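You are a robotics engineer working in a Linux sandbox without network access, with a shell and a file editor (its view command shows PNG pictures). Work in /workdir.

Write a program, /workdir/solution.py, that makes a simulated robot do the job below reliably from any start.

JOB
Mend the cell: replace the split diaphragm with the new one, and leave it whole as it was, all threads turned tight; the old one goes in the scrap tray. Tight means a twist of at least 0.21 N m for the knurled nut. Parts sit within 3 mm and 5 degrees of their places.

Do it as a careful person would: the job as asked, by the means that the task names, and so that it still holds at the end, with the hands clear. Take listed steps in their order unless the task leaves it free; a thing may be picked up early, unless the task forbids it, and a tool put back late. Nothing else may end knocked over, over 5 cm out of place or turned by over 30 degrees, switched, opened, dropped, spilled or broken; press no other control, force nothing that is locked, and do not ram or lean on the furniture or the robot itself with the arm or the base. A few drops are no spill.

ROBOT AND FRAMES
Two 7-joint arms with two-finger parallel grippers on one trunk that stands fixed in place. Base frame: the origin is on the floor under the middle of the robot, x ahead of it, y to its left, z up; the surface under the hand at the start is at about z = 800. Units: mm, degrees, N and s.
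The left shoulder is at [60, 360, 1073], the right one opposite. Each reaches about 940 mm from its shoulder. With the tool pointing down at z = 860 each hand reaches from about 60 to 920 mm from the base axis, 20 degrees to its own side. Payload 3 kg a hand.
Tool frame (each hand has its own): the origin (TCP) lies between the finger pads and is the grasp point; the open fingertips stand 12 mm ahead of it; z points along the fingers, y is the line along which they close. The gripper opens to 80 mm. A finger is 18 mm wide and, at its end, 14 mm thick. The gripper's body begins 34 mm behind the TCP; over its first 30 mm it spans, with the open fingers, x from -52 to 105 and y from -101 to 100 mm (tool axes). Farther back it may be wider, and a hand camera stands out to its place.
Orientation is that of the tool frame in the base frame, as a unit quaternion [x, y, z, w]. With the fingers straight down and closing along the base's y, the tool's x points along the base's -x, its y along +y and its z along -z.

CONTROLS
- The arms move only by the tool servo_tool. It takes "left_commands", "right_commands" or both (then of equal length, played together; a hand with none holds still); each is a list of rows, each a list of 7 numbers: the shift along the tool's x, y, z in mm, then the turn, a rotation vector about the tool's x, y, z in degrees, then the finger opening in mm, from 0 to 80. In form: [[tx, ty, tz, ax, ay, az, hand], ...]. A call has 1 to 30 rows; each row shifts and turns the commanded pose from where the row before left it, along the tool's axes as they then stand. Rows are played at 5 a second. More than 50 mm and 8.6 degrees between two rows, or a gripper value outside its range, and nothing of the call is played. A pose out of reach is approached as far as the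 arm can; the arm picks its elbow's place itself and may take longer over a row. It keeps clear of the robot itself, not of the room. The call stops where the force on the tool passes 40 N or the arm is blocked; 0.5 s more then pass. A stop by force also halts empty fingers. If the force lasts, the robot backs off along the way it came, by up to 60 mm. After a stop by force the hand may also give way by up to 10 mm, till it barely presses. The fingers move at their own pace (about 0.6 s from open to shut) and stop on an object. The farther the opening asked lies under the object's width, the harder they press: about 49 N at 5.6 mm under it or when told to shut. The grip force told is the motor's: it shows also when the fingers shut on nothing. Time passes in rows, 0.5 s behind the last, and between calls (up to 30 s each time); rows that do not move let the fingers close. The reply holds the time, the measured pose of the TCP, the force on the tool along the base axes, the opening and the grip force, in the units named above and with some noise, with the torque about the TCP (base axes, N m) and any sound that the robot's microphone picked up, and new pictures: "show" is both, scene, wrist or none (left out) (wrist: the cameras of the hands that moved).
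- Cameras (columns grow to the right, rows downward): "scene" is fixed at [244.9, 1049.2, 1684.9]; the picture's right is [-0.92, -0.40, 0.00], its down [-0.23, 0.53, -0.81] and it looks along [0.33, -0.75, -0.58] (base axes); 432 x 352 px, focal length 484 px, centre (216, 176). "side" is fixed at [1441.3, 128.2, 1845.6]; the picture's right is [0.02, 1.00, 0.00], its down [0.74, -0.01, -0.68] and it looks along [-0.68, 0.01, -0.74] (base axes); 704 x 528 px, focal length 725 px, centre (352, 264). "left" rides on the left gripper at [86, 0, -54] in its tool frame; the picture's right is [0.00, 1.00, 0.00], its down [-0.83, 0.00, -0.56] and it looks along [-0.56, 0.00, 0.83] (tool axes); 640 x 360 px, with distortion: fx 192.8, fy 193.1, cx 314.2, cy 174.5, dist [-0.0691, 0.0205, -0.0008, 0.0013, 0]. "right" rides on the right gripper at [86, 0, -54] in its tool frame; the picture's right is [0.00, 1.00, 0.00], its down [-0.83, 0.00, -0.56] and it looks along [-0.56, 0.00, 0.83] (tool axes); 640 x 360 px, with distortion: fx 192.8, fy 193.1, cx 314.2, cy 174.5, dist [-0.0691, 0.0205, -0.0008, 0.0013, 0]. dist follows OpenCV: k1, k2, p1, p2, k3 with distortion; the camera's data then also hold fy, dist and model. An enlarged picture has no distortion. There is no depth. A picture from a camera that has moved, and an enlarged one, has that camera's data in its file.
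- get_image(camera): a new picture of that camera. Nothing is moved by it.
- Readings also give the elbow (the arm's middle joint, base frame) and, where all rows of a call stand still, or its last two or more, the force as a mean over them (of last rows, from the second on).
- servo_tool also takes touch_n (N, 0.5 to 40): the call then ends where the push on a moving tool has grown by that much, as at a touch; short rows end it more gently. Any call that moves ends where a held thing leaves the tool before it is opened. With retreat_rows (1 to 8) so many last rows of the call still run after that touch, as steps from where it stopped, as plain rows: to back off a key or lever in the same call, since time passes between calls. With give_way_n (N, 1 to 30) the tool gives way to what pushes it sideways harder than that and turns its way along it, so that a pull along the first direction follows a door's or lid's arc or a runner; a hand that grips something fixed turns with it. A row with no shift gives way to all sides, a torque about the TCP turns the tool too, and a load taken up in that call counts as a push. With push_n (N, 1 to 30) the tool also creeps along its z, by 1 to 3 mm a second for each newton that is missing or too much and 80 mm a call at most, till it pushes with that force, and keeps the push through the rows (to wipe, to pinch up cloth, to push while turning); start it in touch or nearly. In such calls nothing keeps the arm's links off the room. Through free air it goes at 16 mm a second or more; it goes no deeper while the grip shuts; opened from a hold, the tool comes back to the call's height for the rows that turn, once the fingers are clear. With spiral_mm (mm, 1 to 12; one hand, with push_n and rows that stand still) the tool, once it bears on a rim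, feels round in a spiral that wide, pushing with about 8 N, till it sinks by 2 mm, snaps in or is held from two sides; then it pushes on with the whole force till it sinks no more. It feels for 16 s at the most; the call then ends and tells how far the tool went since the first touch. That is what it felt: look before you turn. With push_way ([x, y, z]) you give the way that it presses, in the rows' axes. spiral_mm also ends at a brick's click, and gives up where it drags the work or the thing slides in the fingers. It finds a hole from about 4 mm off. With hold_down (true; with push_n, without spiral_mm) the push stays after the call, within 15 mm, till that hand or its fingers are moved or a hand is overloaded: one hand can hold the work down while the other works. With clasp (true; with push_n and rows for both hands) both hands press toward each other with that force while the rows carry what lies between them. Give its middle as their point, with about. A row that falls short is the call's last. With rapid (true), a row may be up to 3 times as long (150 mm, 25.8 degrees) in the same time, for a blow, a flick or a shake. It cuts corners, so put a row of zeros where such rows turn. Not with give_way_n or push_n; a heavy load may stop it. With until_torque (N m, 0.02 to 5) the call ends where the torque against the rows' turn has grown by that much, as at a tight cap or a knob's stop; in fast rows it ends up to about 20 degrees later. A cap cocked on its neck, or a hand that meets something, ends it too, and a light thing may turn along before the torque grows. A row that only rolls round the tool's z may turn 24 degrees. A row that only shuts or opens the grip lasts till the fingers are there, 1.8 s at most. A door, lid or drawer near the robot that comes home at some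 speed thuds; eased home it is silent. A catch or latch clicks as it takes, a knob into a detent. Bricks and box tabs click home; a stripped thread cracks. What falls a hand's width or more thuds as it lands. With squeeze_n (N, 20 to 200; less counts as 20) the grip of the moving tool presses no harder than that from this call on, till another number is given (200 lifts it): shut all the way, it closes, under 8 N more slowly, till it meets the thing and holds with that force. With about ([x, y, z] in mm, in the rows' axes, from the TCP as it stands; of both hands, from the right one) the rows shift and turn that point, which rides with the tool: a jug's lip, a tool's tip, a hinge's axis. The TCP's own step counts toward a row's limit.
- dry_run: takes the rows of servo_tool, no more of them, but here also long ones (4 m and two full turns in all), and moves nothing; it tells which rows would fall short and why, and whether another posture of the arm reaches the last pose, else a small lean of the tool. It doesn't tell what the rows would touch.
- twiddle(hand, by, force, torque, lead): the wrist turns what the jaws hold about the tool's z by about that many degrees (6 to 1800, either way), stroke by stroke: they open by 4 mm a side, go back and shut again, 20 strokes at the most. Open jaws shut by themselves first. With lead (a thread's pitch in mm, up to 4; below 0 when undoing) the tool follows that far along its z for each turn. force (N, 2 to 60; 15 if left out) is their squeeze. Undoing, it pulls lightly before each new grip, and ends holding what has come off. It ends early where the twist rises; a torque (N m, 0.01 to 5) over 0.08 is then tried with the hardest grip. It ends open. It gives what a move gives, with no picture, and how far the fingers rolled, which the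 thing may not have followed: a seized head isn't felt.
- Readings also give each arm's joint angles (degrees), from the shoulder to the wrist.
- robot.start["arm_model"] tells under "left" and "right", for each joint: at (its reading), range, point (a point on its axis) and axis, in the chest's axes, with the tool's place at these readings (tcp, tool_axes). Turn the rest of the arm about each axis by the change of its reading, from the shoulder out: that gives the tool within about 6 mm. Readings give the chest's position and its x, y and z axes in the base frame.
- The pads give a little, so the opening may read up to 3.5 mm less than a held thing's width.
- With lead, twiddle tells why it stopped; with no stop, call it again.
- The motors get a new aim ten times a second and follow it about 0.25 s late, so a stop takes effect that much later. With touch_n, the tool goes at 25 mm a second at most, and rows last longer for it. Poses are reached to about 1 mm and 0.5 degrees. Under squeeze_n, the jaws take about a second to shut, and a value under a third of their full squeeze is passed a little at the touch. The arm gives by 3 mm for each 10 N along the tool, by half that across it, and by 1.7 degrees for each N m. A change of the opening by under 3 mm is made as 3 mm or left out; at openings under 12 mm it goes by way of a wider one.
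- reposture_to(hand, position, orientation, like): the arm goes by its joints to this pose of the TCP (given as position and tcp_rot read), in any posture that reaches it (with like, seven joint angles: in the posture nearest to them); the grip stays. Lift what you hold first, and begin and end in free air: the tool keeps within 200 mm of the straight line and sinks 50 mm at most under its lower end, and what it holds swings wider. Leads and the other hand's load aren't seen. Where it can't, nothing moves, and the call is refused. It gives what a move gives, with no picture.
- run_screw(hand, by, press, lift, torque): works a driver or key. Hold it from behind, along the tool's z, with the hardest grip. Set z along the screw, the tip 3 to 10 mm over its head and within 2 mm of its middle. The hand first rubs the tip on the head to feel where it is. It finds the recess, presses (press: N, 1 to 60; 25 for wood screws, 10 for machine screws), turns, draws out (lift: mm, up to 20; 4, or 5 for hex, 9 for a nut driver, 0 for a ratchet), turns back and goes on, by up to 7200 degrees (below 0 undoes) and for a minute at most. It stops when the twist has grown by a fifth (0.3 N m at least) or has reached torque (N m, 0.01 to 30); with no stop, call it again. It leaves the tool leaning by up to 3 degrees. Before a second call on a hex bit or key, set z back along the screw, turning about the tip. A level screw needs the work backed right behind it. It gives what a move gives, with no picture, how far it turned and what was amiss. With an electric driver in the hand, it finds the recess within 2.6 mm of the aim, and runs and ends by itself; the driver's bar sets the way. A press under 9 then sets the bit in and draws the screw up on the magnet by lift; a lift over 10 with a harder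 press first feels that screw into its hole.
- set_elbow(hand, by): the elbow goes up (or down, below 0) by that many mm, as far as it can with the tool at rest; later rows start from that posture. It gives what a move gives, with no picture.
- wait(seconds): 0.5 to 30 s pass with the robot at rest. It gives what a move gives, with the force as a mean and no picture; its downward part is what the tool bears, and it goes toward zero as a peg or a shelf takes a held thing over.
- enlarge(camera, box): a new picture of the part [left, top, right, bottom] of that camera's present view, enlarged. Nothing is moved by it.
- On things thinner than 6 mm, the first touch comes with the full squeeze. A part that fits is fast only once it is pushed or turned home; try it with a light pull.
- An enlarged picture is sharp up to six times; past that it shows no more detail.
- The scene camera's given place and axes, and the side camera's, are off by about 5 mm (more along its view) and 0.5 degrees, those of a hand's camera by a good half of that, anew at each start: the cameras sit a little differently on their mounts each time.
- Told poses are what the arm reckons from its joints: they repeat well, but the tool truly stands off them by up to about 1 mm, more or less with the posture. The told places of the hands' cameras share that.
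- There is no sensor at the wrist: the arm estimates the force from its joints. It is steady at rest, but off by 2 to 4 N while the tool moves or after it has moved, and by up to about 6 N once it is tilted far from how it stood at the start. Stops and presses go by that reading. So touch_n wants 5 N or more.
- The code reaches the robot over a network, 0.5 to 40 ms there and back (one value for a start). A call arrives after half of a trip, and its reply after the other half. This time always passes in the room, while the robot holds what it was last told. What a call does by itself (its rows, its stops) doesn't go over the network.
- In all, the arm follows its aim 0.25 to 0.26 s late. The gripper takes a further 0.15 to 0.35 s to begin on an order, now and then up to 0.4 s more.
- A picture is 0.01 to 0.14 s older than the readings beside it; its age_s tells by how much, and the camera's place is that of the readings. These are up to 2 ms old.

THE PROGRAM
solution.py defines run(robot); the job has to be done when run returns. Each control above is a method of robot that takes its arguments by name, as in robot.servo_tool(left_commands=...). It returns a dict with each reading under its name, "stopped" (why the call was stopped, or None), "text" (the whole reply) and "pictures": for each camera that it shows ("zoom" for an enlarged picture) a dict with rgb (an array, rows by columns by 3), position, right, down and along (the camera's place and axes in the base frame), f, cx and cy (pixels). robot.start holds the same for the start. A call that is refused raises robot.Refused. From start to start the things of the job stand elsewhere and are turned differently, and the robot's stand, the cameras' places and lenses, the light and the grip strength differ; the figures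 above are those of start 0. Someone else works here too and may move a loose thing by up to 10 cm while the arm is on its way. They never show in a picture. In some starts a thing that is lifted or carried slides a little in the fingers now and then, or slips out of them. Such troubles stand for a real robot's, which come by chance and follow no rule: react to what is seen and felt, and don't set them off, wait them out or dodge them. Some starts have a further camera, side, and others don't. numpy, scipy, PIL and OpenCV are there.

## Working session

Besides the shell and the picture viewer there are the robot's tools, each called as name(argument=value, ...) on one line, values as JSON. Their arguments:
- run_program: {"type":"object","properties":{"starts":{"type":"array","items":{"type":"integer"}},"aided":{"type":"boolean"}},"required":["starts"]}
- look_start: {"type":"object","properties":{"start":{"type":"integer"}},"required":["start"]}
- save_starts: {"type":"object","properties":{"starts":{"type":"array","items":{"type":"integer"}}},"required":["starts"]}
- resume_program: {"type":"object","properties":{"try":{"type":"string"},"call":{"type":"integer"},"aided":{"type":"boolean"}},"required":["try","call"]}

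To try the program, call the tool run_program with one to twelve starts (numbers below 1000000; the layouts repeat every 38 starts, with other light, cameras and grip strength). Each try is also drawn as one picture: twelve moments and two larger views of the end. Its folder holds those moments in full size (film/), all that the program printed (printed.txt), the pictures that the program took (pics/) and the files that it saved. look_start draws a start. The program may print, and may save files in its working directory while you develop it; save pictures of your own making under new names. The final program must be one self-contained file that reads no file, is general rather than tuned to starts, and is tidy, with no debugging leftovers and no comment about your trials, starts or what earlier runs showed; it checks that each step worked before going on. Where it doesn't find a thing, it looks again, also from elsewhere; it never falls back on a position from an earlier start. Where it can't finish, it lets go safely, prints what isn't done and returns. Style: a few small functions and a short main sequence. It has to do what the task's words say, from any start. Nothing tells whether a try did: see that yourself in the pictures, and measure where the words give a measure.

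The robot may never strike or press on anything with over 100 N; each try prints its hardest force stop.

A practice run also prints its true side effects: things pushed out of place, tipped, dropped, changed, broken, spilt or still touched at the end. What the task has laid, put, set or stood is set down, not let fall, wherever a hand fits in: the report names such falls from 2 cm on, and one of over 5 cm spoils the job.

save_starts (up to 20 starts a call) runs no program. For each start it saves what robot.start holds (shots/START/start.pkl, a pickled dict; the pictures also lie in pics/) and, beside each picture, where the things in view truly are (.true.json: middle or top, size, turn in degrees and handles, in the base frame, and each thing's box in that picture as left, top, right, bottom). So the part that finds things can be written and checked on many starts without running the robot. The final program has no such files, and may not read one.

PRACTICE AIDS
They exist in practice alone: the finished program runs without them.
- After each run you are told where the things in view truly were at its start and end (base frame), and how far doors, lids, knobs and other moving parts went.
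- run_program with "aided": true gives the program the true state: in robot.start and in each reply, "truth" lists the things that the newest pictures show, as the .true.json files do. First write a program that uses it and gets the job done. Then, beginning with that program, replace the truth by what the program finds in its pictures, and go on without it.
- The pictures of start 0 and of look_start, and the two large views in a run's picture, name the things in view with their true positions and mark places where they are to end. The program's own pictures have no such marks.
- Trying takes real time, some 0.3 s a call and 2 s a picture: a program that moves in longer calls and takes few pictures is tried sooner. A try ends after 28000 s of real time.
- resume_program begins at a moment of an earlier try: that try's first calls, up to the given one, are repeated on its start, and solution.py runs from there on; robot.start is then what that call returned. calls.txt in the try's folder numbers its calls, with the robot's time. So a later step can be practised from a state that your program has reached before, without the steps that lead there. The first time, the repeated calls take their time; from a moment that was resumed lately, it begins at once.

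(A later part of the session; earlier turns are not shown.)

```bash
cd /workdir && cat src/c_arm.py
```

```text
# The arms

class Arm:
    """One arm with its gripper and camera. `aim` is the pose that it was last told to take."""

    def __init__(self, robot, side):
        start, picture = robot.start, robot.start['pictures'][side]
        self.robot, self.side, self.reading = robot, side, start
        self.sense = 1 if side == 'left' else -1   # the arms mirror each other
        self.shoulder = start['chest position'] + np.dot(start['arm_model'][side]['point'][0], start['chest axes'])
        self.home = level_pose(self.shoulder * [1, 1.4, 1] + [320, 0, 0], OVERHEAD + 30)
        self.level = 0.0   # how much higher the arm reads the cell than the heights above have it
        self.aim, self.gap = self.pose(), 80.0
        self.load, self.grip = None, np.zeros(6)   # what it holds, and its pose in that part's frame
        self.mount, self.grey = np.zeros(6), np.median(picture['rgb'][:150, 160:480], (0, 1))
        axes = attitude(self.aim).as_matrix()
        self.camera = View({**picture, 'position': (picture['position'] - self.aim[:3]) @ axes,
                            **{name: picture[name] @ axes for name in ('right', 'down', 'along')}}, self.mount)

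    def read(self, name):
        return self.reading[f'{self.side}_{name}']

    def twist(self):
        return self.read('ft_torque')[2]

    def pose(self):
        position = np.array(self.read('position')) - [0, 0, self.level]
        roll, pitch, yaw = (Rotation.from_quat(self.read('tcp_rot')) * DOWN.inv()).as_euler('xyz', degrees=True)
        unwound = self.bearing(position) + self.sense * self.read('joint angles')[6]
        return np.r_[position, roll, pitch, unwound + wrap(yaw - unwound)]

    def bearing(self, point):
        return np.degrees(np.arctan2(point[1] - self.shoulder[1], point[0] - self.shoulder[0]))

    def yaws(self, point):
        """The yaws that the wrist allows over a point."""
        return self.bearing(point) + np.sort(self.sense * np.arange(-186, 91, 6))

    def overreach(self, poses):
        """How far each pose lies outside the arm's reach: too far out, or too close to the shoulder or the other arm."""
        x, y, z = np.einsum('ni,nij->jn', self.shoulder - poses[:, :3], attitude(poses).as_matrix())
        wrist = np.hypot(np.hypot(x, y) - 88, z - 207)
        other = np.linalg.norm(poses[:, :3] + [0, 0, 100] - self.home[:3] * [1, -1, 1], axis=1)
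        return np.max([wrist - 711, 235 - wrist, 340 - other], 0)

    def within_reach(self, pose, obstacles=np.empty((0, 3))):
        """The pose, shifted on its line to the shoulder as far as need be to lie in reach and clear."""
        shifts = np.array(sorted(range(-500, 300, 4), key=abs))
        poses = pose + shifts[:, None] * np.r_[heading(self.bearing(pose)), 0, 0, 0]
        return next((near for near in poses[self.overreach(poses) < 0] if clearance(near[None], obstacles, 80) > 25), self.home)

    def play(self, rows, **options):
        self.reading = self.robot.servo_tool(**{f'{self.side}_commands': np.asarray(rows, float).tolist()}, **options)

    def follow(self, path, **options):
        """Goes through the poses of a path; False if the touch asked for in the options ended it early."""
        poses = np.vstack([self.aim, path])
        tool = attitude(poses) * DOWN
        rows = np.c_[tool[:-1].inv().apply(np.diff(poses[:, :3], axis=0)),
                     (tool[:-1].inv() * tool[1:]).as_rotvec(degrees=True), np.full(len(path), self.gap)]
        rapid = np.any((np.linalg.norm(rows[:, 3:6], axis=1) > 8.5) & (np.abs(rows[:, [0, 1, 3, 4]]).max(1) > 1e-6))
        self.aim = poses[-1]
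        for first in range(0, len(rows), 30):
            self.play(rows[first:first + 30], rapid=bool(rapid), **options)
            if self.reading['stopped']:
                line = np.linspace(poses[:-1], poses[1:], 50).reshape(-1, 6)
                self.aim = line[np.linalg.norm(line - self.pose(), axis=1).argmin()]
                break
        self.check_load()
        if self.reading['stopped'] and not options:
            raise Setback(f'the {self.side} arm was stopped on its way')
        if np.linalg.norm(self.pose()[:3] - self.aim[:3]) > 15 and not self.reading['stopped']:
            self.aim = self.pose()
            raise Setback(f'the {self.side} arm fell short')
        return not self.reading['stopped']

    def move(self, *corners, step=40, **options):
        """Goes in straight lines through the corners, with a short halt at each."""
        path = [self.aim]
        for corner in corners:
            change = np.abs(corner - path[-1])
            count = int(max(np.linalg.norm(change[:3]) / step, change[3:5].sum() / 5, change[5] / 18)) + 1
            path += [*np.linspace(path[-1], corner, count + 1)[1:], corner]
        return self.follow(path[1:], **options)

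    def swing(self, top, grip, yaw, step=24, hop=0):
        """Turns about the upright through `top`, till the hand has this grip on a part that lies there at `yaw`."""
        begin = self.aim[5] - grip[5]
        path = hand_poses(top, grip, np.linspace(begin, yaw, int(abs(yaw - begin) / step) + 2))
        path[:, 2] = np.linspace(self.aim[2], path[-1, 2], len(path))
        self.follow([*raised(path, hop), path[-1]] if hop else path[1:])
        if not self.load:
            self.aim = (self.aim + self.pose()) / 2

    def lower(self, pose, entry=0):
        """Comes down gently to `entry` over a pose, trimming its aim as it goes; False if it touched on the way."""
        for height in (entry + 12, entry + 4, entry):
            if not self.move(raised(pose, height), step=5, touch_n=8):
                return False
            if height > entry:
                self.aim[:3] = self.pose()[:3]
        return True

    def press(self, pose, force):
        """Goes down to a pose and beyond, till it pushes with `force`; gives how far over the pose it then is."""
        self.move(raised(pose, -4 - 0.3 * force), step=2, touch_n=force)
        return self.pose()[2] - pose[2]

    def touch_down(self, pose):
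        """Goes down to a light touch that is expected at a pose; gives how far over the pose that came."""
        return self.press(pose, 6) if self.move(raised(pose, 8), step=5, touch_n=6) else self.pose()[2] - pose[2]

    def untwist(self):
        """Lifts an elbow that has swung out, and unwinds a shoulder that has gone round towards its stops."""
        if abs(self.read('joint angles')[2]) > 20:
            self.reading = self.robot.set_elbow(hand=self.side, by=300)
        self.aim = self.pose()
        if np.abs(self.read('joint angles')[1:3]).max() > 90:
            self.move(self.within_reach(raised(self.aim, OVERHEAD - self.aim[2])))
            with suppress(self.robot.Refused):
                self.reading = self.robot.reposture_to(
                    hand=self.side, position=(self.shoulder + [500, -60 * self.sense, 60]).tolist(),
                    orientation=DOWN.as_quat().tolist(), like=[0, -10, 0, 120, 0, 70, 0])
            self.aim = self.pose()

    def set_fingers(self, gap, **options):
        self.gap = gap
        self.play([[0, 0, 0, 0, 0, 0, gap]], **options)

    def feels(self, part):
        """Whether the part is between the fingers."""
        return self.read('gripper_force') > (0.7 if part.soft else 8) and self.read('opening') < part.width + 4

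    def take(self, part, squeeze=45):
        self.set_fingers(part.width - 9, squeeze_n=squeeze)
        if not self.feels(part):
            part.lost = True
            self.set_fingers(part.width + 14)
            raise Setback(f'the fingers missed the {part.name}')
        self.load = part

    def release(self):
        part, self.load = self.load, None
        self.set_fingers(part.width + 9)

    def check_load(self):
        if self.load and not self.feels(self.load):
            part, self.load = self.load, None
            part.pose, part.lost = level_pose(self.pose(), TABLE + part.height, self.aim[5] - self.grip[5]), True
            raise Setback(f'the {part.name} slipped out of the fingers')

    def look(self, near=None, radius=0):
        """The view of the hand's camera: all of it, or enlarged to what lies within `radius` of a pose."""
        if near is None:
            picture = self.robot.get_image(camera=self.side)['pictures'][self.side]
        else:
            hand = self.pose()
            points = np.vstack([ring(radius, near[:3] - [0, 0, depth])[:, 0] for depth in (-5, 25)])
            pixels = self.camera.project((points - hand[:3]) @ attitude(hand).as_matrix(), self.mount)
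            size = np.array(self.camera.picture['rgb'].shape[1::-1])
            half = size / 2 * np.clip((np.ptp(pixels, axis=0) / size).max(), 1 / 6, 0.8)
            middle = np.clip((pixels.min(0) + pixels.max(0)) / 2, half, size - half)
            box = [int(edge) for edge in (*(middle - half), *(middle + half))]
            picture = self.robot.enlarge(camera=self.side, box=box)['pictures']['zoom']
        return View({**picture, 'position': picture['position'] - np.array([0, 0, self.level])}, self.mount, self.grey)
```

```bash
cd /workdir && cat src/d_job.py
```

```text
# The job

class Bench:
    """What is known of the things on the table, and the ways to handle them."""

    def __init__(self, robot):
        self.arms = self.left, self.right = Arm(robot, 'left'), Arm(robot, 'right')
        self.nuts, self.flange = [make_nut() for _ in range(3)], make_flange()
        self.old, self.new = make_diaphragm('split diaphragm', BROWN), make_diaphragm('new diaphragm', BLACK)
        self.parts = [*self.nuts, self.flange, self.old, self.new]
        self.cell = self.tray = self.leaflet = None
        self.clutter, self.snags = [], []   # points on unknown things that a load, or the open fingers, have met
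        self.searched = []                  # places where a lost part was looked for in vain

    # Finding things

    def lookouts(self, arm, first):
        """Takes the hand high over a place and then over the rest of the table, halting at each."""
        middle = first if self.cell is None else self.cell
        offsets = (-220, -80), (20, -120), (20, 160), (-140, -280), (-220, 240), (110, 0)
        for place in (first[:2] - (100, 0), *(middle[:2] + offsets)):
            self.travel(arm, arm.within_reach(level_pose(place, OVERHEAD), self.obstacles()))
            yield arm.look()

    def find_cell(self):
        """Finds the cell and, by its nuts, how the left camera sits and how high the cell stands."""
        arm, centre = self.left, np.array([700.0, 120.0])
        cell = first_found('cell', (sight_cell(view, centre) for view in self.lookouts(arm, centre)))
        views = []
        for height, twist in ((OVERHEAD, 0), (960, 75), (960, -45), (960, -165)):
            self.travel(arm, arm.within_reach(level_pose(cell[:2] - (20, 0), height, arm.bearing(cell) + twist)))
            views.append(arm.look(cell, 80))
        arm.mount, cell = calibrate(views, cell, 9)
        level = self.feel(arm, level_pose(min(three_around(cell), key=lambda top: top[0]), NUT_SEAT))
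        if abs(level) > 5:
            raise Setback('no nut is felt where one was seen')
        views = [View({**view.picture, 'position': view.picture['position'] - [0, 0, level]}, arm.mount) for view in views]
        arm.mount, self.cell = calibrate(views, cell, 9)
        self.left.level = self.right.level = self.left.level + level
        for nut, stud in zip(self.nuts, self.studs()):
            nut.pose = stud
        self.flange.pose, self.old.pose = self.seat(FLANGE_SEAT), self.seat(DIAPHRAGM_SEAT)

    def find_surroundings(self):
        """Finds the leaflet, the tray and the new diaphragm, and how the right camera sits."""
        self.left.set_fingers(80)
        self.leaflet = sight_leaflet(next(self.lookouts(self.left, self.cell)), self.cell)
        self.find_tray(self.lookouts(self.left, self.cell))
        views = []
        for height in (1040, 960):
            self.travel(self.right, self.vantage(self.right, self.cell, height))
            views.append(self.right.look(self.cell, 80))
        self.right.mount, _ = calibrate(views, self.cell, 0.05)
        self.search(self.new)

    def find_tray(self, views):
        self.tray = first_found('scrap tray', (sight_tray(view, self.cell) for view in views))

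    def tray_views(self, arm):
        """Views of the tray: from close over where it was, then from all around."""
        self.travel(arm, self.vantage(arm, self.tray, 990))
        yield arm.look()
        yield from self.lookouts(arm, self.tray)

    def search(self, part):
        """Looks for a part all over the table and the cell; after a vain search, mostly in other places."""
        last = self.cell if part.pose is None else part.pose
        twins = [middle_of(other, other.pose) for other in self.resting(but=part) if other.name == part.name]

        def chance(view, points):
            free = apart(points, self.cell) < 80 if points[0, 0, 2] > BODY else apart(points, self.cell) > 70
            new = np.all([view.misses(points, place) > 21 for place in twins + self.searched], 0)
            return (free & new & (self.margin(points) > 0)) / (1 + (apart(points, last) / 300) ** 2)

        def sightings():
            for view in self.lookouts(self.left, last):
                for place in likely_places(view, part, level_pose(self.cell, TABLE, last[5]), chance):
                    self.searched.append(place)
                    pose = self.examine(part, place)
                    if pose is not None and all(np.linalg.norm(middle_of(part, pose) - twin) > 12 for twin in twins):
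                        yield pose

        for arm in self.arms:
            arm.set_fingers(80)
        del self.searched[:3]
        part.pose, part.lost, self.searched = first_found(part.name, sightings()), False, []

    def examine(self, part, place):
        """The pose of a part that lies about a place in any way, from two close views; None if it is not there."""
        height, views = place[2] + 130, []
        arm = min(self.arms, key=lambda arm: max(apart(self.vantage(arm, place, height), place), 50))
        for twist in (45, -45):
            self.travel(arm, self.vantage(arm, place, height, twist))
            views.append(arm.look(place, part.radius + 30))
        pose = sight(views, part, tumbled(part, place), 22, tilt=8, least=0.57)
        if pose is None:
            return None
        face = placed(ring(0.4 * part.width, (0, 0, -5)), pose)
        return pose if any(view.shows(part.colour, face).mean() > 0.3 for view in views) else None

    def confirm(self, arm, part, heights=(0, -2, 2)):
        """Measures a part where it is thought to lie."""
        pose = sight([arm.look(part.pose, part.radius + 15)], part, [raised(part.pose, by) for by in heights], 15)
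        if pose is None:
            part.lost = True
            raise Setback(f'the {part.name} is not where it was expected')
        part.pose = pose

    def feel(self, arm, top, push=0):
        """How far over `top` the shut fingertips meet something; they push it down if it is too high."""
        self.travel(arm, raised(top, FINGERTIP + HOVER))
        arm.set_fingers(0)
        height = arm.touch_down(raised(top, FINGERTIP))
        if push and height > 1.5:
            height = arm.press(raised(top, FINGERTIP), push)
        arm.move(raised(top, FINGERTIP + HOVER))
        return height

    # Planning

    def seat(self, height):
        return level_pose(self.cell, height, self.cell[5])

    def studs(self):
        """The poses of the nuts when they are run down."""
        return [level_pose(top, NUT_SEAT) for top in three_around(self.cell)]

    def leaflet_points(self):
        face = sheet([0, -LEAFLET_WIDTH / 2, 0], [0, LEAFLET_WIDTH, 0], [LEAFLET_DEPTH, 0, LEAFLET_HEIGHT], 12)
        return placed(face, self.leaflet)

    def margin(self, points):
        """How far points lie within the free part of the table."""
        x, y = np.moveaxis((points - self.cell[:3]) @ attitude(self.cell).as_matrix()[:, :2], -1, 0)
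        back, aside = np.moveaxis((points - self.leaflet[:3]) @ attitude(self.leaflet).as_matrix()[:, :2], -1, 0)
        return np.min([x + TABLE_FRONT, TABLE_BACK - x, TABLE_SIDE - np.abs(y), np.maximum(-back, np.abs(aside) - LEAFLET_WIDTH / 2)], 0)

    def obstacles(self, but=None):
        """Points on all that the hand has to keep clear of."""
        points = [np.empty((0, 3)), *self.clutter, *self.snags]
        if self.cell is not None:
            points.append(placed(fixtures(), self.seat(0)))
        if self.leaflet is not None:
            points.append(self.leaflet_points())
        if self.tray is not None:
            points += [placed(border(*np.subtract(TRAY_SIZE, wall)), self.tray) for wall in (0, 8)]
        return np.vstack(points + [body(part, part.pose) for part in self.resting(but)])

    def resting(self, but):
        """The parts that lie in known places."""
        return [part for part in self.parts if not (part is but or part.pose is None or part.lost or self.holder(part))]

    def holder(self, part):
        return next((arm for arm in self.arms if arm.load is part), None)

    def other(self, arm):
        return self.right if arm is self.left else self.left

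    def rate(self, arm, part, top, grip, yaws=None):
        """The part's yaw at `top` that suits the hand best with this grip, and its cost: infinite if none will do."""
        allowed = arm.yaws(top) - grip[5]
        yaws = allowed if yaws is None else np.array([yaw for yaw in yaws if allowed[0] - 8 < yaw < allowed[-1] + 8])
        if not len(yaws):
            return 0, np.inf
        poses = hand_poses(top, grip, yaws)
        room, overreach = clearance(poses, self.obstacles(but=part), part.width + 11), arm.overreach(poses)
        twist = wrap(yaws - top[5]) if part.ears else poses[:, 5] - arm.bearing(top)
        cost = np.abs(twist) / 30 + 60 / np.clip(room, 1, 20) + (overreach > -8)
        cost[(room < 3) | (overreach > 0)] = np.inf
        return yaws[cost.argmin()], cost.min()

    def suits(self, *arguments):
        return np.isfinite(self.rate(*arguments)[1])

    def choose_grip(self, part, tops, arms, leans):
        """The arm and the grip that best suit the part at all of the tops, or None."""
        choices = [(arm, nominal_grip(lean)) for arm in arms for lean in leans]
        costs = [abs(grip[4]) / 2 + sum(self.rate(arm, part, top, grip)[1] for top in tops) for arm, grip in choices]
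        return choices[np.argmin(costs)] if np.isfinite(min(costs)) else None

    def vantage(self, arm, target, height, twist=0):
        """The pose at this height, in reach and clear, that is closest to standing over a target."""
        return arm.within_reach(level_pose(target, height, arm.bearing(target) + twist), self.obstacles())

    def free_spot(self, part, near, margin=42):
        """The place on the table, with this margin free around the part, that is closest to `near`."""
        points = grid(level_pose(near, TABLE + part.height), 240, 10).reshape(-1, 3)
        taken = self.obstacles(but=part)
        room = np.minimum([apart(taken, point).min() for point in points], self.margin(points))
        lack = np.maximum(max(part.radius + 20, part.width / 2 + margin) - room, 0)
        cramped = 50 * lack + 3 * sum(np.maximum(530 - apart(points, arm.shoulder), 0) for arm in self.arms)
        spot = points[(apart(points, np.asarray(near)) + cramped).argmin()]
        return level_pose(spot, spot[2])

    def stroke(self, stud):
        """The grip on a nut, and the first and last yaw of the longest turn that the left hand can give it."""
        for lean in (0, 5, 8, 12, 16):
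            grip, yaws = nominal_grip(lean, 4.9), self.left.yaws(stud)
            poses = hand_poses(stud, grip, yaws)
            yaws = yaws[(self.left.overreach(poses) < -4) & (clearance(poses, self.leaflet_points(), 40) > 6)]
            longest = max(np.split(yaws, np.flatnonzero(np.diff(yaws) > 7) + 1), key=len)
            if len(longest) > 17:
                return grip, longest[0], longest[-1]
        raise Setback('there is no room to turn a nut')

    # Moving things

    def route(self, arm, goal):
        """The corners of the lowest clear way to a pose; failing that, of the way over the middle of the table."""
        path, obstacles = np.linspace(arm.aim, goal, 25), self.obstacles()
        for height in (880, 930, 980, OVERHEAD):
            path[:, 2] = max(height, arm.aim[2], goal[2])
            if clearance(path, obstacles, arm.gap, arm.load).min() > 12:
                return path[0], path[-1]
        return path[0], np.r_[RELAY, path[12, 2:]], path[-1]

    def travel(self, arm, goal):
        """Sends the other arm home, and this one to a pose."""
        for mover, end in ((self.other(arm), self.other(arm).home), (arm, goal)):
            if not np.allclose(mover.aim, end):
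                mover.untwist()
                mover.move(*map(mover.within_reach, self.route(mover, end)), end, step=25 if mover.load else 40)

    def pick(self, part, arm, grip, yaws=None):
        """Takes hold of a part and lifts it; gives its pose in the hand."""
        yaw, _ = self.rate(arm, part, part.pose, grip, yaws)
        expected = part.pose
        self.travel(arm, raised(hand_poses(expected, grip, [yaw])[0], 60))
        arm.set_fingers(part.width + 14)
        self.confirm(arm, part)
        if apart(part.pose, expected) > 5:
            raise Setback(f'the {part.name} has moved')
        pose = hand_poses(part.pose, grip, [yaw])[0]
        if not arm.lower(pose) and arm.pose()[2] > pose[2] + 3:
            self.snags.append(placed(np.outer([1, -1], [0, arm.gap / 2 + 7, 0]) - [0, 0, FINGERTIP], arm.pose()))
            raise Setback(f'something is in the way of the {part.name}')
        arm.take(part)
        self.snags.clear()
        arm.grip = relative(arm.pose(), level_pose(part.pose, part.pose[2], part.pose[5] if part.ears else yaw))
        held = relative(part.pose, arm.pose())
        if not arm.move(raised(arm.aim, HOVER), step=5, touch_n=20):
            arm.move(pose, step=5, touch_n=25)
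            arm.release()
            raise Setback(f'the {part.name} does not come free')
        return held

    def dislodge(self, part):
        """Draws a part that no grip gets at towards free room, under the shut fingertips."""
        top = level_pose(middle_of(part, part.pose), body(part, part.pose)[:, 2].max() + 9)
        way = level_pose(self.free_spot(part, top[:2], 30) - top, 0)
        way *= 60 / max(60, np.linalg.norm(way))
        part.lost, self.snags, tips = True, [], replace(part, width=0, ears=False)
        choice = self.choose_grip(tips, [top, top + way], self.arms, LEANS)
        if choice is None:
            raise Setback(f'no hand gets at the {part.name}')
        arm, grip = choice
        yaw, cost = self.rate(arm, tips, top, grip, [yaw for yaw in arm.yaws(top) if self.suits(arm, tips, top + way, grip, [yaw])])
        if np.isinf(cost):
            raise Setback(f'there is no room to draw the {part.name} out')
        pose = hand_poses(top, grip, [yaw])[0]
        self.travel(arm, raised(pose, 60))
        arm.set_fingers(0)
        arm.touch_down(pose)
        arm.move(raised(arm.aim, -2), raised(arm.aim, -2) + way, step=4, touch_n=22)
        arm.move(raised(arm.aim, 60), step=10)

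    def hand_over(self, giver, held):
        """Passes a load that is held upside down to the other hand, which meets it face to face with crossed fingers."""
        def facing(arm, back):
            return np.r_[RELAY[0], arm.sense * back, OVERHEAD - 100, -90 * arm.sense, 45 * arm.sense, 0]

        part, taker, grip = giver.load, self.other(giver), nominal_grip(0)
        self.travel(giver, facing(giver, 120) * [1, 1, 1, 0, 0, 0])
        taker.set_fingers(80)
        giver.move(facing(giver, 120), facing(giver, -held[2]), step=25)
        taker.move(facing(taker, 40))
        try:
            taker.move(facing(taker, grip[2]), step=5, touch_n=10)
            taker.take(part)
            taker.grip = grip
            giver.release()
        finally:
            for arm in (giver, taker):
                arm.move(facing(arm, 220), step=20)
                arm.move(arm.aim * [1, 1, 1, 0, 0, 0])

    def stand_up(self, part):
        """Picks a tumbled part up and sets it down as upright as the hand can lean, for it to topple the rest."""
        tilt, facing = tilt_of(part.pose)
        yaws, choices = facing + np.arange(-540, 541, 90 if 20 < tilt < 160 else 30), []
        for arm, yaw, pitch in product(self.arms, yaws, (*PITCHES, -10, 0, 20)):
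            grip, end, awkwardness = tumbled_grip(part, yaw, pitch)
            choices.append((self.rate(arm, part, part.pose, grip, [yaw])[1] + awkwardness / 2, arm, grip, yaw, end))
        cost, arm, grip, yaw, pitch = min(choices, key=FIRST)
        if np.isinf(cost):
            return self.dislodge(part)
        held = self.pick(part, arm, grip, [yaw])
        if part.soft and tilt_of(held)[0] > 165:
            return self.hand_over(arm, held)
        spot = self.free_spot(part, RELAY, 100)
        pose = np.r_[spot[:3], 0, pitch, arm.bearing(spot) - arm.sense * 135 * (abs(pitch) > 25)]
        pose[2] += TABLE - lowest(part, absolute(held, pose))
        self.travel(arm, raised(pose, HOVER))
        arm.touch_down(pose)
        arm.release()
        part.pose, part.lost = absolute(held, pose), True
        arm.move(raised(arm.aim, 60), step=10)

    def fetch(self, part, top, arms, leans=SLIGHT_LEANS):
        """Gets a part into one of the arms, held so as to suit `top`; by way of the table if no grip suits both ends."""
        for _ in range(12):
            arm = self.holder(part)
            if part.lost:
                self.search(part)
            elif arm is None and tilt_of(part.pose)[0] > 10:
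                self.stand_up(part)
            elif arm is None:
                choice = (self.choose_grip(part, [part.pose, top], arms, leans)
                          or self.choose_grip(part, [part.pose], self.arms, LEANS))
                self.pick(part, *choice) if choice else self.dislodge(part)
            elif arm in arms and abs(arm.grip[4]) < max(np.abs(leans)) + 6 and self.suits(arm, part, top, arm.grip, turns(part, top)):
                return arm
            else:
                self.set_down(arm, self.free_spot(part, RELAY))
        raise Setback(f'no grip on the {part.name} suits its place')

    def hover(self, arm, top, yaws=None):
        """Carries the arm's load over `top` and measures its grip anew; gives the load's yaw and whether it was seen."""
        part = arm.load
        yaw, cost = self.rate(arm, part, top, arm.grip, yaws)
        if np.isinf(cost):
            raise Setback(f'the {part.name} cannot be brought to its place in this grip')
        self.travel(arm, raised(hand_poses(top, arm.grip, [yaw])[0], HOVER))
        near = level_pose(top, top[2] + HOVER, yaw)
        oval = min(1, (arm.read('opening') + 0.3 + 0.035 * arm.read('gripper_force')) / part.width) if part.soft else 1
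        guesses = [near + [0, 0, by, 0, pitch, 0] for by in (0, -4) for pitch in (0, -8, 8)]
        pose = sight([arm.look(near, part.radius + 6)], part, guesses, 10, 6, oval)
        if pose is not None:
            arm.grip = relative(arm.pose(), pose)
        return yaw, pose is not None

    def let_go(self, arm, pose):
        """Opens the fingers, backs away and checks that the part stays."""
        part = arm.load
        arm.release()
        part.pose = pose
        arm.move(raised(arm.aim, 60), step=20)
        self.confirm(arm, part)

    def set_down(self, arm, top):
        """Sets the arm's load down on a flat place."""
        yaw, _ = self.hover(arm, top)
        if arm.touch_down(hand_poses(top, arm.grip, [yaw])[0]) > 10:
            self.clutter.append(ring(arm.load.radius, top[:3])[:, 0])
            raise Setback(f'something lies where the {arm.load.name} was to go')
        self.let_go(arm, level_pose(top, top[2], yaw))

    def insert(self, arm, top, entry, yaws=None):
        """Lowers the arm's load onto a seat that it first meets `entry` over `top`; gives its yaw there."""
        part = arm.load
        yaw, seen = self.hover(arm, top, yaws)
        if not seen or not self.suits(arm, part, top, arm.grip, [yaw]):
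            self.set_down(arm, self.parking(part))
            raise Setback(f'the {part.name} sat badly in the fingers')
        pose = hand_poses(top, arm.grip, [yaw])[0]
        if part.soft:   # it slides home only once it is let go and round again
            entered = arm.lower(pose, entry - 2.5) or arm.pose()[2] < pose[2] + entry + 1.5
        else:
            entered = arm.lower(pose, entry + 2) and any(arm.press(pose, force) < 1.3 for force in (8, 20))
        if entered:
            return yaw
        arm.move(raised(pose, HOVER), step=5, touch_n=32)
        raise Setback(f'the {part.name} does not go home')

    # The steps

    def parking(self, part):
        return self.free_spot(part, self.cell[:2] + (-90, 140))

    def lay_aside(self, part):
        if part.lost:
            self.search(part)
        if self.holder(part) or apart(part.pose, self.cell) < 100 + part.radius:
            spot = self.parking(part)
            self.set_down(self.fetch(part, spot, [self.left]), spot)

    def scrap(self):
        """Lays the split diaphragm in the scrap tray."""
        def floor():
            return level_pose(self.tray, TRAY_FLOOR + self.old.height)

        arm = self.fetch(self.old, floor(), self.arms, SLIGHT_LEANS + (20, -20))
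        self.find_tray(self.tray_views(arm))
        self.set_down(arm, floor())
        self.find_tray(self.tray_views(arm))
        if apart(self.old.pose, self.tray) > 35:
            raise Setback('the split diaphragm lies outside the tray')

    def fit(self, part, height, entry):
        """Puts the new diaphragm or the flange on the cell."""
        seat = self.seat(height)
        if part.lost:
            self.search(part)
        if self.holder(part) or not sits(part, seat):
            arm = self.fetch(part, seat, [self.left])
            yaw = self.insert(arm, seat, entry, turns(part, seat))
            self.let_go(arm, level_pose(seat, height, yaw))
        if part.soft and apart(part.pose, seat) < 2.2:
            felt = height + self.feel(self.left, level_pose(seat, height, self.left.aim[5]), push=28)
            self.confirm(self.left, part, (0, -3, -6))
            part.pose[2] = max(part.pose[2], felt)
        if not sits(part, seat):
            raise Setback(f'the {part.name} does not sit right')

    def go_to_nut(self, stud, grip, yaw):
        pose = hand_poses(stud, grip, [yaw])[0]
        self.travel(self.left, raised(pose, HOVER))
        self.left.set_fingers(37)
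        if not self.left.lower(pose):
            raise Setback('the fingers do not get around the nut')

    def unscrew(self, nut, stud):
        """Turns a nut till a light pull lifts it off its stud."""
        arm, (grip, first, last) = self.left, self.stroke(stud)
        if nut.lost:
            self.search(nut)
        if arm.load or not on_stud(nut, stud):
            return
        lead = (last - first) * PITCH / 360
        self.go_to_nut(stud, grip, first)
        for _ in range(int(1.5 * THREAD / (last - first))):
            arm.take(nut, 200)
            height = arm.pose()[2]
            arm.swing(raised(stud, lead + 2.5), grip, last)
            if arm.pose()[2] - height > lead + 1.4 and arm.move(raised(arm.aim, 20), step=5, touch_n=10):
                arm.grip = raised(grip, NUT_SEAT - NUT_LOOSE)
                return
            arm.release()
            arm.swing(stud, grip, first, hop=4)
        raise Setback('a nut does not come off')

    def start_nut(self, nut, stud):
        """Sets a nut on its stud and gives it a first turn."""
        arm, (grip, first, last) = self.left, self.stroke(stud)
        loose = level_pose(stud, NUT_LOOSE)
        self.fetch(nut, loose, [arm], [-grip[4]])
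        self.insert(arm, loose, 3.5, [last - 3])
        arm.swing(raised(loose, -(last - first) * PITCH / 360 - 1.5), arm.grip, first + 3, step=12)
        self.let_go(arm, loose)

    def screw_on(self, nut, stud):
        """Turns a nut down its stud, in a light grip, till it bears on the flange."""
        arm, (grip, first, last) = self.left, self.stroke(stud)
        if nut.lost:
            self.search(nut)
        if arm.load or not on_stud(nut, stud):
            self.start_nut(nut, stud)
        lead = (last - first) * PITCH / 360
        self.go_to_nut(raised(stud, lead + 1), grip, last)
        for turned in np.arange(last - first, 1.5 * THREAD, last - first):
            arm.take(nut, 25)
            arm.swing(stud, grip, first)
            twist = arm.twist()
            arm.release()
            if twist - arm.twist() > 0.13 or turned > THREAD - 200:
                nut.pose = stud
                self.confirm(arm, nut, (0, -1.5, 2, 4, 6))
                if nut.pose[2] < NUT_SEAT + 0.8:
                    return
            arm.swing(raised(stud, lead + (turned < 600)), grip, last, hop=4)
        raise Setback('a nut does not run down')

    def tighten(self, nut, stud):
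        """Turns a nut in small steps, in a firm grip, till it has withstood the full twist in eight of them."""
        arm, (grip, first, last) = self.left, self.stroke(stud)
        begin, *yaws = np.arange(min(last, first + 200), first, -3)
        self.go_to_nut(stud, grip, begin)
        idle, withstood = max(arm.twist(), 0), 0
        arm.take(nut, 200)
        while yaws and withstood < 8:
            arm.swing(stud, grip, yaws.pop(0))
            withstood += arm.twist() - idle > TIGHT
        arm.release()
        if withstood < 8:
            raise Setback('a nut does not come tight')

    def withdraw(self):
        """Sets down whatever is still held, and takes the hands away."""
        for arm in self.arms:
            if arm.load:
                self.set_down(arm, self.free_spot(arm.load, RELAY))
        self.travel(self.left, self.left.home)


def sits(part, seat):
    return np.linalg.norm(part.pose[:3] - seat[:3]) < 2.2 and tilt_of(part.pose)[0] < 3


def on_stud(nut, stud):
    return apart(nut.pose, stud) < 3 and tilt_of(nut.pose)[0] < 10


def first_found(name, sightings):
    pose = next((pose for pose in sightings if pose is not None), None)
    if pose is None:
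        raise Setback(f'the {name} is nowhere to be seen')
    return pose


def attempt(robot, name, step):
    """Tries a step till it works; False if it never does."""
    for _ in range(TRIES):
        try:
            step()
            return True
        except (Setback, robot.Refused) as trouble:
            print(f'A try to {name} failed: {trouble}.')
    return False


def plan(bench):
    """The steps of the job, each with its name."""
    yield 'find the cell', bench.find_cell
    yield 'find the tray and the new diaphragm', bench.find_surroundings
    fasteners = list(zip(bench.nuts, bench.studs()))
    for nut, stud in fasteners:
        yield 'undo a nut', partial(bench.unscrew, nut, stud)
        yield 'lay the nut aside', partial(bench.lay_aside, nut)
    yield 'lift the flange off', partial(bench.lay_aside, bench.flange)
    yield 'scrap the split diaphragm', bench.scrap
    yield 'fit the new diaphragm', partial(bench.fit, bench.new, DIAPHRAGM_SEAT, BOSS + 11 - DIAPHRAGM_SEAT)
    yield 'fit the flange', partial(bench.fit, bench.flange, FLANGE_SEAT, STUD_TIP + 21 - FLANGE_SEAT)
    for nut, stud in fasteners:
        yield 'screw a nut on', partial(bench.screw_on, nut, stud)
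    for nut, stud in fasteners:
        yield 'tighten a nut', partial(bench.tighten, nut, stud)


def run(robot):
    bench = Bench(robot)
    undone = next((name for name, step in plan(bench) if not attempt(robot, name, step)), None)
    attempt(robot, 'take the hands away', bench.withdraw)
    print(f'Not done: {undone}, and all steps after it.' if undone else 'The cell is mended.')
```

```bash
cd /workdir && cat src/z_dbg.py && cat ed.py && cat tw.py && awk 'length > 120 {print FILENAME": "FNR": "length}' src/[a-d]*.py; ls; ls runs 2>/dev/null | tail -20
```

```text
# ---- development only ----
import pickle as _pk, time as _tm, traceback as _tb
np.set_printoptions(suppress=True, precision=2, linewidth=250)
_LOG = open('log.txt', 'w'); _V = []; _S = {}
def _log(*a):
    print('%6.1f' % _S.get('t', 0), *a, file=_LOG, flush=True)
class _Robot:
    def __init__(s, r): s.r = r; s.start = r.start; s.Refused = r.Refused; s.n = 0
    def __getattr__(s, name):
        def call(**k):
            s.n += 1
            try: r = getattr(s.r, name)(**k)
            except s.Refused as e:
                _log('REFUSED', name, k, e); raise
            _S['t'] = r.get('time_s', _S.get('t', 0)); _S['n'] = s.n
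            if name == 'servo_tool':
                h = 'left' if 'left_commands' in k else 'right'
                ex = [l for l in r['text'].split('\n') if not l.startswith(('left_', 'right_', 'chest', 'time_s', 'left joints', 'right joints'))]
                _log('  #%d' % s.n, h[0], len(k[h + '_commands']), {a: b for a, b in k.items() if 'commands' not in a and b}, 'p', r[h + '_position'], 'F', r[h + '_contact_force'], 'T', r[h + '_ft_torque'], 'o', r[h + '_opening'], r[h + '_gripper_force'], 'j', np.round(r[h + '_joint angles']).astype(int).tolist(), (r['stopped'] or '')[:90], [e[:200] for e in ex if e[:40] != (r['stopped'] or '')[:40]] or '')
            elif name in ('set_elbow', 'reposture_to', 'wait'):
                h = k.get('hand', 'left'); _log('  #%d' % s.n, name, h[0], 'p', r[h + '_position'], 'F', r[h + '_contact_force'], 'T', r[h + '_ft_torque'], 'j', np.round(r[h + '_joint angles']).astype(int).tolist())
            else: _S['truth'] = r.get('truth')
            return r
        return call
_look, _sight, _fit, _run, _plan, _cal = Arm.look, sight, fit, run, plan, calibrate
def _look2(s, near=None, radius=0):
    v = _look(s, near, radius); v.n = _S['n']
    _V.append(dict(n=_S['n'], side=s.side, pic={k: x for k, x in v.picture.items() if k != 'rgb'}, jpg=cv2.imencode('.png', np.asarray(v.picture['rgb']))[1], mount=s.mount.copy(), grey=s.grey, near=near, truth=_S.get('truth'), hand=s.pose(), load=s.load and s.load.name, sights=[]))
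    if near is None and _S.get('bench') and any(p.lost for p in _S['bench'].parts): _log('TRUTH', [(t['name'][:9], t['centre'], t['tilt']) for t in _S.get('truth') or [] if 'centre' in t and any(p.lost and p.name.split()[-1] in t['name'] for p in _S['bench'].parts)])
    return v
Arm.look = _look2
def fit(*a, **k):
    r = _fit(*a, **k); _S.setdefault('fits', []).append(r); return r
_refine, _likely = refine, likely_places
def refine(*a):
    r = _refine(*a); _S.setdefault('refined', []).append(r); return r
def likely_places(view, part, *a):
    r = _likely(view, part, *a); _log('LIKELY #%d' % view.n, part.name, [p[:3] for p in r]); return r
def sight(views, part, guesses, *a, **k):
    _S['refined'] = []; r = _sight(views, part, guesses, *a, **k); near = guesses[0]
    R = sorted(_S['refined'], key=lambda f: -f[1].sum() / np.sqrt(len(f[1]))); best = R[0]
    rival = next((f for f in R if abs(attitude(f[0]).as_matrix()[:, 2] @ attitude(best[0]).as_matrix()[:, 2] - 1) > 0.1), None)
    tr = [(t['name'][:9], t['centre'], t['tilt']) for t in _S.get('truth') or [] if 'centre' in t and np.hypot(*(np.array(t['centre'][:2]) - near[:2])) < 35 and part.name.split()[-1] in t['name']]
    _log('SIGHT #%d' % views[-1].n, part.name, len(views), 'near', near[:3], '->', 'OK' if r is not None else 'NONE', 'mid', middle_of(part, best[0]), 'tilt', tilt_of(best[0]).round(), 'yaw %.0f q%.0f%% e%.0f' % (best[0][5], 100 * best[1].mean(), best[1].sum() / np.sqrt(len(best[1]))),
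         'rival %.0f %.1f' % (tilt_of(rival[0])[0], rival[1].sum() / np.sqrt(len(rival[1]))) if rival else '', tr)
    _V[-1]['sights'].append((part.name, [v.n for v in views], guesses if len(guesses) < 9 else guesses[:1], a, k, r, (best[0], best[1].mean())))
    return r
_feel = Bench.feel
def _feel2(s, arm, top, **k):
    r = _feel(s, arm, top, **k); _log('FELT', top[:3], '%.2f' % r, s.new.pose); return r
Bench.feel = _feel2
def calibrate(*a):
    r = _cal(*a); _log('CAL', r, 'q %.2f' % _S['fits'][-1][1]); return r
_RESUME = None
def _state(bench, index):
    return dict(index=index, n=_S['n'], start={**bench.left.robot.start, 'truth': None, 'pictures': {h: {**p, 'rgb': cv2.imencode('.png', np.full(p['rgb'].shape, getattr(bench, h).grey, np.uint8))[1]} for h, p in bench.left.robot.start['pictures'].items() if h in ('left', 'right')}},
        bench={k: getattr(bench, k) for k in ('cell', 'tray', 'leaflet', 'clutter', 'snags')}, parts=[(p.pose, p.lost) for p in bench.parts],
        arms=[dict(level=a.level, mount=a.mount, grey=a.grey, aim=a.aim, gap=a.gap, grip=a.grip, reading={k: v for k, v in a.reading.items() if k not in ('pictures', 'truth')}, load=bench.parts.index(a.load) if a.load else None) for a in bench.arms])
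def plan(bench):
    _S['bench'] = bench
    if _RESUME:
        vars(bench).update(_RESUME['bench'])
        for p, (p.pose, p.lost) in zip(bench.parts, _RESUME['parts']): pass
        for a, d in zip(bench.arms, _RESUME['arms']):
            vars(a).update(d); a.load = None if d['load'] is None else bench.parts[d['load']]
    for index, (name, step) in enumerate(_plan(bench)):
        if _RESUME and index <= _RESUME['index']: continue
        _log('=====', name, 'call', _S.get('n'))
        def logged(step=step):
            try: return step()
            except Setback as e:
                _log('SETBACK', e); raise
        yield name, logged
        if 'tray' in name: _log('tray', bench.tray, 'leaflet', bench.leaflet, 'new', bench.new.pose, 'level', bench.left.level)
        _pk.dump(_state(bench, index), open('state_%d.pkl' % _S['n'], 'wb'))
def run(robot):
    robot = _Robot(robot)
    if _RESUME:
        robot.start, robot.n = _RESUME['start'], _RESUME['n']; _S['n'] = robot.n
        for p in robot.start['pictures'].values(): p['rgb'] = cv2.imdecode(p['rgb'], 1)
    try: _run(robot)
    except Exception: print(_tb.format_exc()); _log(_tb.format_exc())
    finally: _pk.dump(_V, open('views.pkl', 'wb'))
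def sub(f,a,b,n=1):
    f={'a':'src/a_base.py','b':'src/b_vision.py','c':'src/c_arm.py','d':'src/d_job.py','z':'src/z_dbg.py'}.get(f,f)
    s=open(f).read(); assert s.count(a)>=1,(f,a); assert n==0 or s.count(a)==n,(f,a,s.count(a)); open(f,'w').write(s.replace(a,b))
def span(f,a,z,b):
    """replace from a up to (not including) z"""
    f={'a':'src/a_base.py','b':'src/b_vision.py','c':'src/c_arm.py','d':'src/d_job.py','z':'src/z_dbg.py'}.get(f,f)
    s=open(f).read(); assert s.count(a)==1,(f,a,s.count(a)); i=s.index(a); j=s.index(z,i) if z else len(s); open(f,'w').write(s[:i]+b+s[j:])
import re,sys,numpy as np
for run in sys.argv[1:]:
    log=open(f'runs/{run}/log.txt').read()
    for part in log.split('===== tighten a nut')[1:]:
        for seg in part.split("{'squeeze_n': 45}")[1:]:
            R=re.findall(r'T \[([^\]]*)\] o ([\d.]+) ([\d.]+) j \[([^\]]*)\]',seg)
            T=[];O=[]
            for t,o,g,j in R:
                T.append(float(t.split(',')[2])); O.append(float(o))
                if float(o)>30: break
            print(run[9:],' '.join('%d'%round(100*t) for t in T[:-1]),'| free %d'%round(100*T[-1]), 'grip',R[1][2])
src/a_base.py: 172: 132
src/b_vision.py: 78: 121
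src/b_vision.py: 214: 122
src/b_vision.py: 293: 121
src/b_vision.py: 309: 125
src/c_arm.py: 42: 121
src/c_arm.py: 52: 128
src/d_job.py: 39: 123
src/d_job.py: 138: 137
src/d_job.py: 259: 132
src/d_job.py: 270: 121
src/d_job.py: 312: 121
src/d_job.py: 323: 134
src/d_job.py: 330: 121
__pycache__
e1.py
e2.py
e3.py
e4.py
e5.py
e6.py
e7.py
e8.py
ed.py
ev.sh
exp_drop.py
exp_flip.py
exp_grip.py
exp_ins.py
exp_lost.py
exp_slip.py
exp_soft.py
exp_stop.py
exp_t1.py
g1.py
g2.py
g3.py
gen.py
gen2.py
ins.py
lg.sh
lib.py
lk.py
lk2.py
mk.sh
mkset.py
mkwide.py
mock.py
mont.py
mount10.npy
off.py
old
one.py
pics
reg.py
reg2.py
rs.sh
runs
sb.sh
shots
sl.sh
solution.py
src
start0
summ.py
summ2.py
tv.py
tv2.py
tv3.py
tw.py
two.py
v1.py
vis.py
vw.py
vw2.py
wide.py
zoom.py
026_start400
026_start409
026_start413
026_start417
027_start380
027_start382
027_start387
027_start388
027_start389
027_start399
027_start400
027_start413
027_start417
028_start400
029_start4
029_start400
030_start400
031_start400
032_start400
033_start400
```

```bash
cd /workdir && cat mock.py; cat ev.sh sb.sh sl.sh rs.sh; cat exp_slip.py
```

```text
import pickle,json,glob,sys,time,numpy as np,traceback
np.set_printoptions(suppress=True, precision=1, linewidth=200)
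exec(''.join(open('src/'+f).read() for f in ('a_base.py','b_vision.py','c_arm.py','d_job.py')))
LEAF={0:(863,263,-1),1:(834,115,-6),2:(907,318,-2),4:(805,-140,-1),5:(870,-65,-19),6:(894,287,-7),7:(934,270,11),8:(832,10,0),9:(949,9,4),12:(737,131,3),21:(858,184,-4),25:(843,181,-12)}
class Mock:
    class Refused(Exception): pass
    def __init__(s,start):
        s.start=start; s.r={k:v for k,v in start.items() if k!='pictures'}; s.t=0; s.worst=(99,)
    def servo_tool(s,rapid=False,**k):
        h='left' if 'left_commands' in k else 'right'; rows=np.array(k[h+'_commands']); assert len(rows)<=30
        p=np.array(s.r[h+'_position']); R=Rotation.from_quat(s.r[h+'_tcp_rot']); s.r=dict(s.r); arm=getattr(s.bench,h)
        j=list(s.r[h+'_joint angles']); poses=[]
        for r in rows:
            pure=np.abs(r[[0,1,3,4]]).max()<1e-6
            assert np.linalg.norm(r[:3])<=50 and np.linalg.norm(r[3:6])<=(25.8 if rapid else 24.001 if pure else 8.6),r
            b0=arm.bearing(p); y0=(R*DOWN.inv()).as_euler('xyz',degrees=True)[2]
            p=p+R.apply(r[:3]); R=R*Rotation.from_rotvec(r[3:6],degrees=True); e=(R*DOWN.inv()).as_euler('xyz',degrees=True)
            j[6]+=arm.sense*(wrap(e[2]-y0)-wrap(arm.bearing(p)-b0)); poses.append(np.r_[p,e])
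            assert -205<j[6]<112,j
        poses=np.array(poses); s.over=max(getattr(s,'over',-99),arm.overreach(poses).max())
        if s.bench.leaflet is not None: s.worst=min(s.worst,(clearance(poses,s.bench.leaflet_points(),rows[-1,6]).min(),s.step))
        s.t+=len(rows)*.2+.5+(.7 if len(rows)==1 else 0)
        s.r.update({h+'_position':p,h+'_tcp_rot':R.as_quat(),h+'_joint angles':j,'stopped':'x' if k.get('until_torque')==TIGHT else None})
        if rows[-1,6]>0: s.r[h+'_opening']=rows[-1,6]
        return s.r
def press(s,pose,force): s.move(pose,step=2,touch_n=force); return 0
def take(s,part,sq=45): s.set_fingers(0); s.load=part
Arm.feels=lambda s,p:True
Arm.untwist=lambda s:None
Bench.feel=lambda s,a,t,push=0:0
Arm.twist=lambda s: 0.6*bool(s.load)
_log=lambda *a:None
Arm.press,Arm.take=press,take
Arm.look=lambda s,*a:None
sight=lambda v,part,g,*a,**k: g[0].copy()
_pick=Bench.pick
def pick(s,part,arm,grip,*a):
    r=_pick(s,part,arm,grip,*a)
    if 'dia' in part.name or grip[4]: s.out.append('%s:%s%d@%d'%(part.name[:3],arm.side[0],-grip[4],arm.aim[5]-arm.bearing(arm.aim)))
    return r
Bench.pick=pick
for st in [int(a) for a in sys.argv[1:]] or range(38):
    d=pickle.load(open(f'shots/{st}/start.pkl','rb')); T={}
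    for f in glob.glob(f'shots/{st}/pics/*.true.json'):
        for t in json.load(open(f))['things']:
            if 'centre' in t: T[t['name']]=t
    if st==20: T['split diaphragm']=dict(centre=(748,233),yaw=-90)
    if st==24: T['scrap tray']=dict(centre=(700,-90),yaw=-90)
    rb=Mock(d); b=rb.bench=Bench(rb); b.out=[]; t0=time.time()
    c=T['split diaphragm']; cell=level_pose(c['centre'],886,c['yaw']+90); tray=level_pose(T['scrap tray']['centre'],830,T['scrap tray']['yaw']+90); new=T['new diaphragm']['centre']
    lf=LEAF.get(st,(max(cell[0]+110,new[0]+50 if abs(new[1]-cell[1]-100)<260 else 0),cell[1]+100,0))
    def fc():
        b.cell=cell
        for nut,top in zip(b.nuts,three_around(cell)): nut.pose=level_pose(top,886)
        b.flange.pose,b.old.pose=b.seat(879),b.seat(858)
    def fs(): b.tray=tray; b.leaflet=level_pose(lf,800,lf[2]); b.new.pose=level_pose(new,811); b.travel(b.right,b.vantage(b.right,cell,960))
    b.find_cell,b.find_surroundings=fc,fs; sight_tray=lambda v,c:tray
    try:
        for rb.step,step in plan(b):
            step()
            if rb.step=='lift the flange off': parks=[tuple((p.pose[:2]-cell[:2]).round().astype(int).tolist()) for p in b.parts[:4]]; pickle.dump([p.pose for p in b.parts[:4]],open(f'/tmp/park{st}.pkl','wb'))
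        b.withdraw()
        print(st,'ok t=%d'%rb.t,b.out,[(int(-g[4]),int(l-f)) for g,f,l in (b.stroke(n.pose) for n in b.nuts) if l-f<270],'over %.0f'%rb.over,'leaf %.0f'%rb.worst[0],rb.worst[1:],parks,'%.0fs'%(time.time()-t0),flush=True)
    except Setback as e: print(st,'FAIL',rb.step,e,b.out,flush=True)
#!/bin/bash
# ./ev.sh RUN FROM N [w]: the events of a log
grep -nE "TRUTH|LIKELY|DROP|SIGHT|SETBACK|BACK|FELT|reposture|=====" /workdir/runs/$1/log.txt | awk -F: -v f=${2:-0} '$1>=f' | head -${3:-40} | sed -e "s/ q 0\.\([0-9]*\)/ q\1%/" -e "s/array//g" -e "s/'[a-z ]*', //g" -e "s/\([0-9]\)\.[0-9]* *\([],  ]\)/\1\2/g; s/  */ /g" -e "s/, /,/g" -e "s/\[ /[/g; s/ \]/]/g" -e "s/[()]//g" | cut -c1-${4:-170}
#!/bin/bash
# ./sb.sh RUN BEFORE AFTER [width]: the log round each setback
grep -n -B$2 -A$3 "SETBACK" /workdir/runs/$1/log.txt | sed -e "s/stopped in row \([0-9]*\) ([a-z]* hand): /STOP r\1 /" -e "s/the force on the tool changed by as much as was asked.*/touch/" -e "s/'//g" -e "s/, /,/g" -e "s/  */ /g" -e "s/ T \[[^]]*\]//" | cut -c1-${4:-200}
#!/bin/bash
# ./sl.sh RUN FROM TO [width]: lines of the log
sed -n "$2,$3p" /workdir/runs/$1/log.txt | sed -e "s/stopped in row \([0-9]*\) ([a-z]* hand): /STOP r\1 /" -e "s/the force on the tool changed by as much as was asked.*/touch/" -e "s/'//g" -e "s/, /,/g" -e "s/  */ /g" -e "s/ T \[[^]]*\]//" -e "s/.stops so far.*//" | cut -c1-${4:-170}
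#!/bin/bash
# ./rs.sh RUN CALL [extra.py]: a debug build that goes on from a saved state
cd /workdir
python3 -c "
import base64,zlib,sys
print('import base64 as _b, zlib as _z\n_RESUME = _pk.loads(_z.decompress(_b.b64decode(%r)))' % base64.b64encode(zlib.compress(open('runs/$1/state_$2.pkl','rb').read())))" > /tmp/resume.py
./mk.sh dbg "/tmp/resume.py $3"

# experiment: let go of things on purpose on the way, to practise the recovery
_play = Arm.play
def _play2(s, rows, **o):
    rows = np.array(rows, float); rng = _S.setdefault('rng', np.random.default_rng(int(s.grey.sum() * 77 + s.aim[0] * 1000)))
    way = np.cumsum(np.linalg.norm(rows[:, :3], axis=1)); at = rng.exponential(650)
    if s.load and way[-1] > 18 and at < way[-1] and o.get('touch_n') in (None, 10, 20) and _S.get('slips', 0) < 6:
        _S['slips'] = _S.get('slips', 0) + 1
        k = int(np.searchsorted(way, at)); rows = rows[:k + 1]; rows[max(0, k - 1):, 6] = s.load.width + 6
        _play(s, np.vstack([rows, [0, 0, 0, 0, 0, 0, s.load.width + 6]])[:30], **o)
        _log('DROP', s.load.name, 'at', s.pose()[:3] - np.r_[_S['bench'].cell[:2], 0])
        _play(s, [[0, 0, -12, 0, 0, 0, s.load.width + 6]]); _play(s, [[0, 0, 0, 0, 0, 0, s.gap]]); s.reading['stopped'] = 'let go on purpose'
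    else: _play(s, rows, **o)
Arm.play = _play2
```

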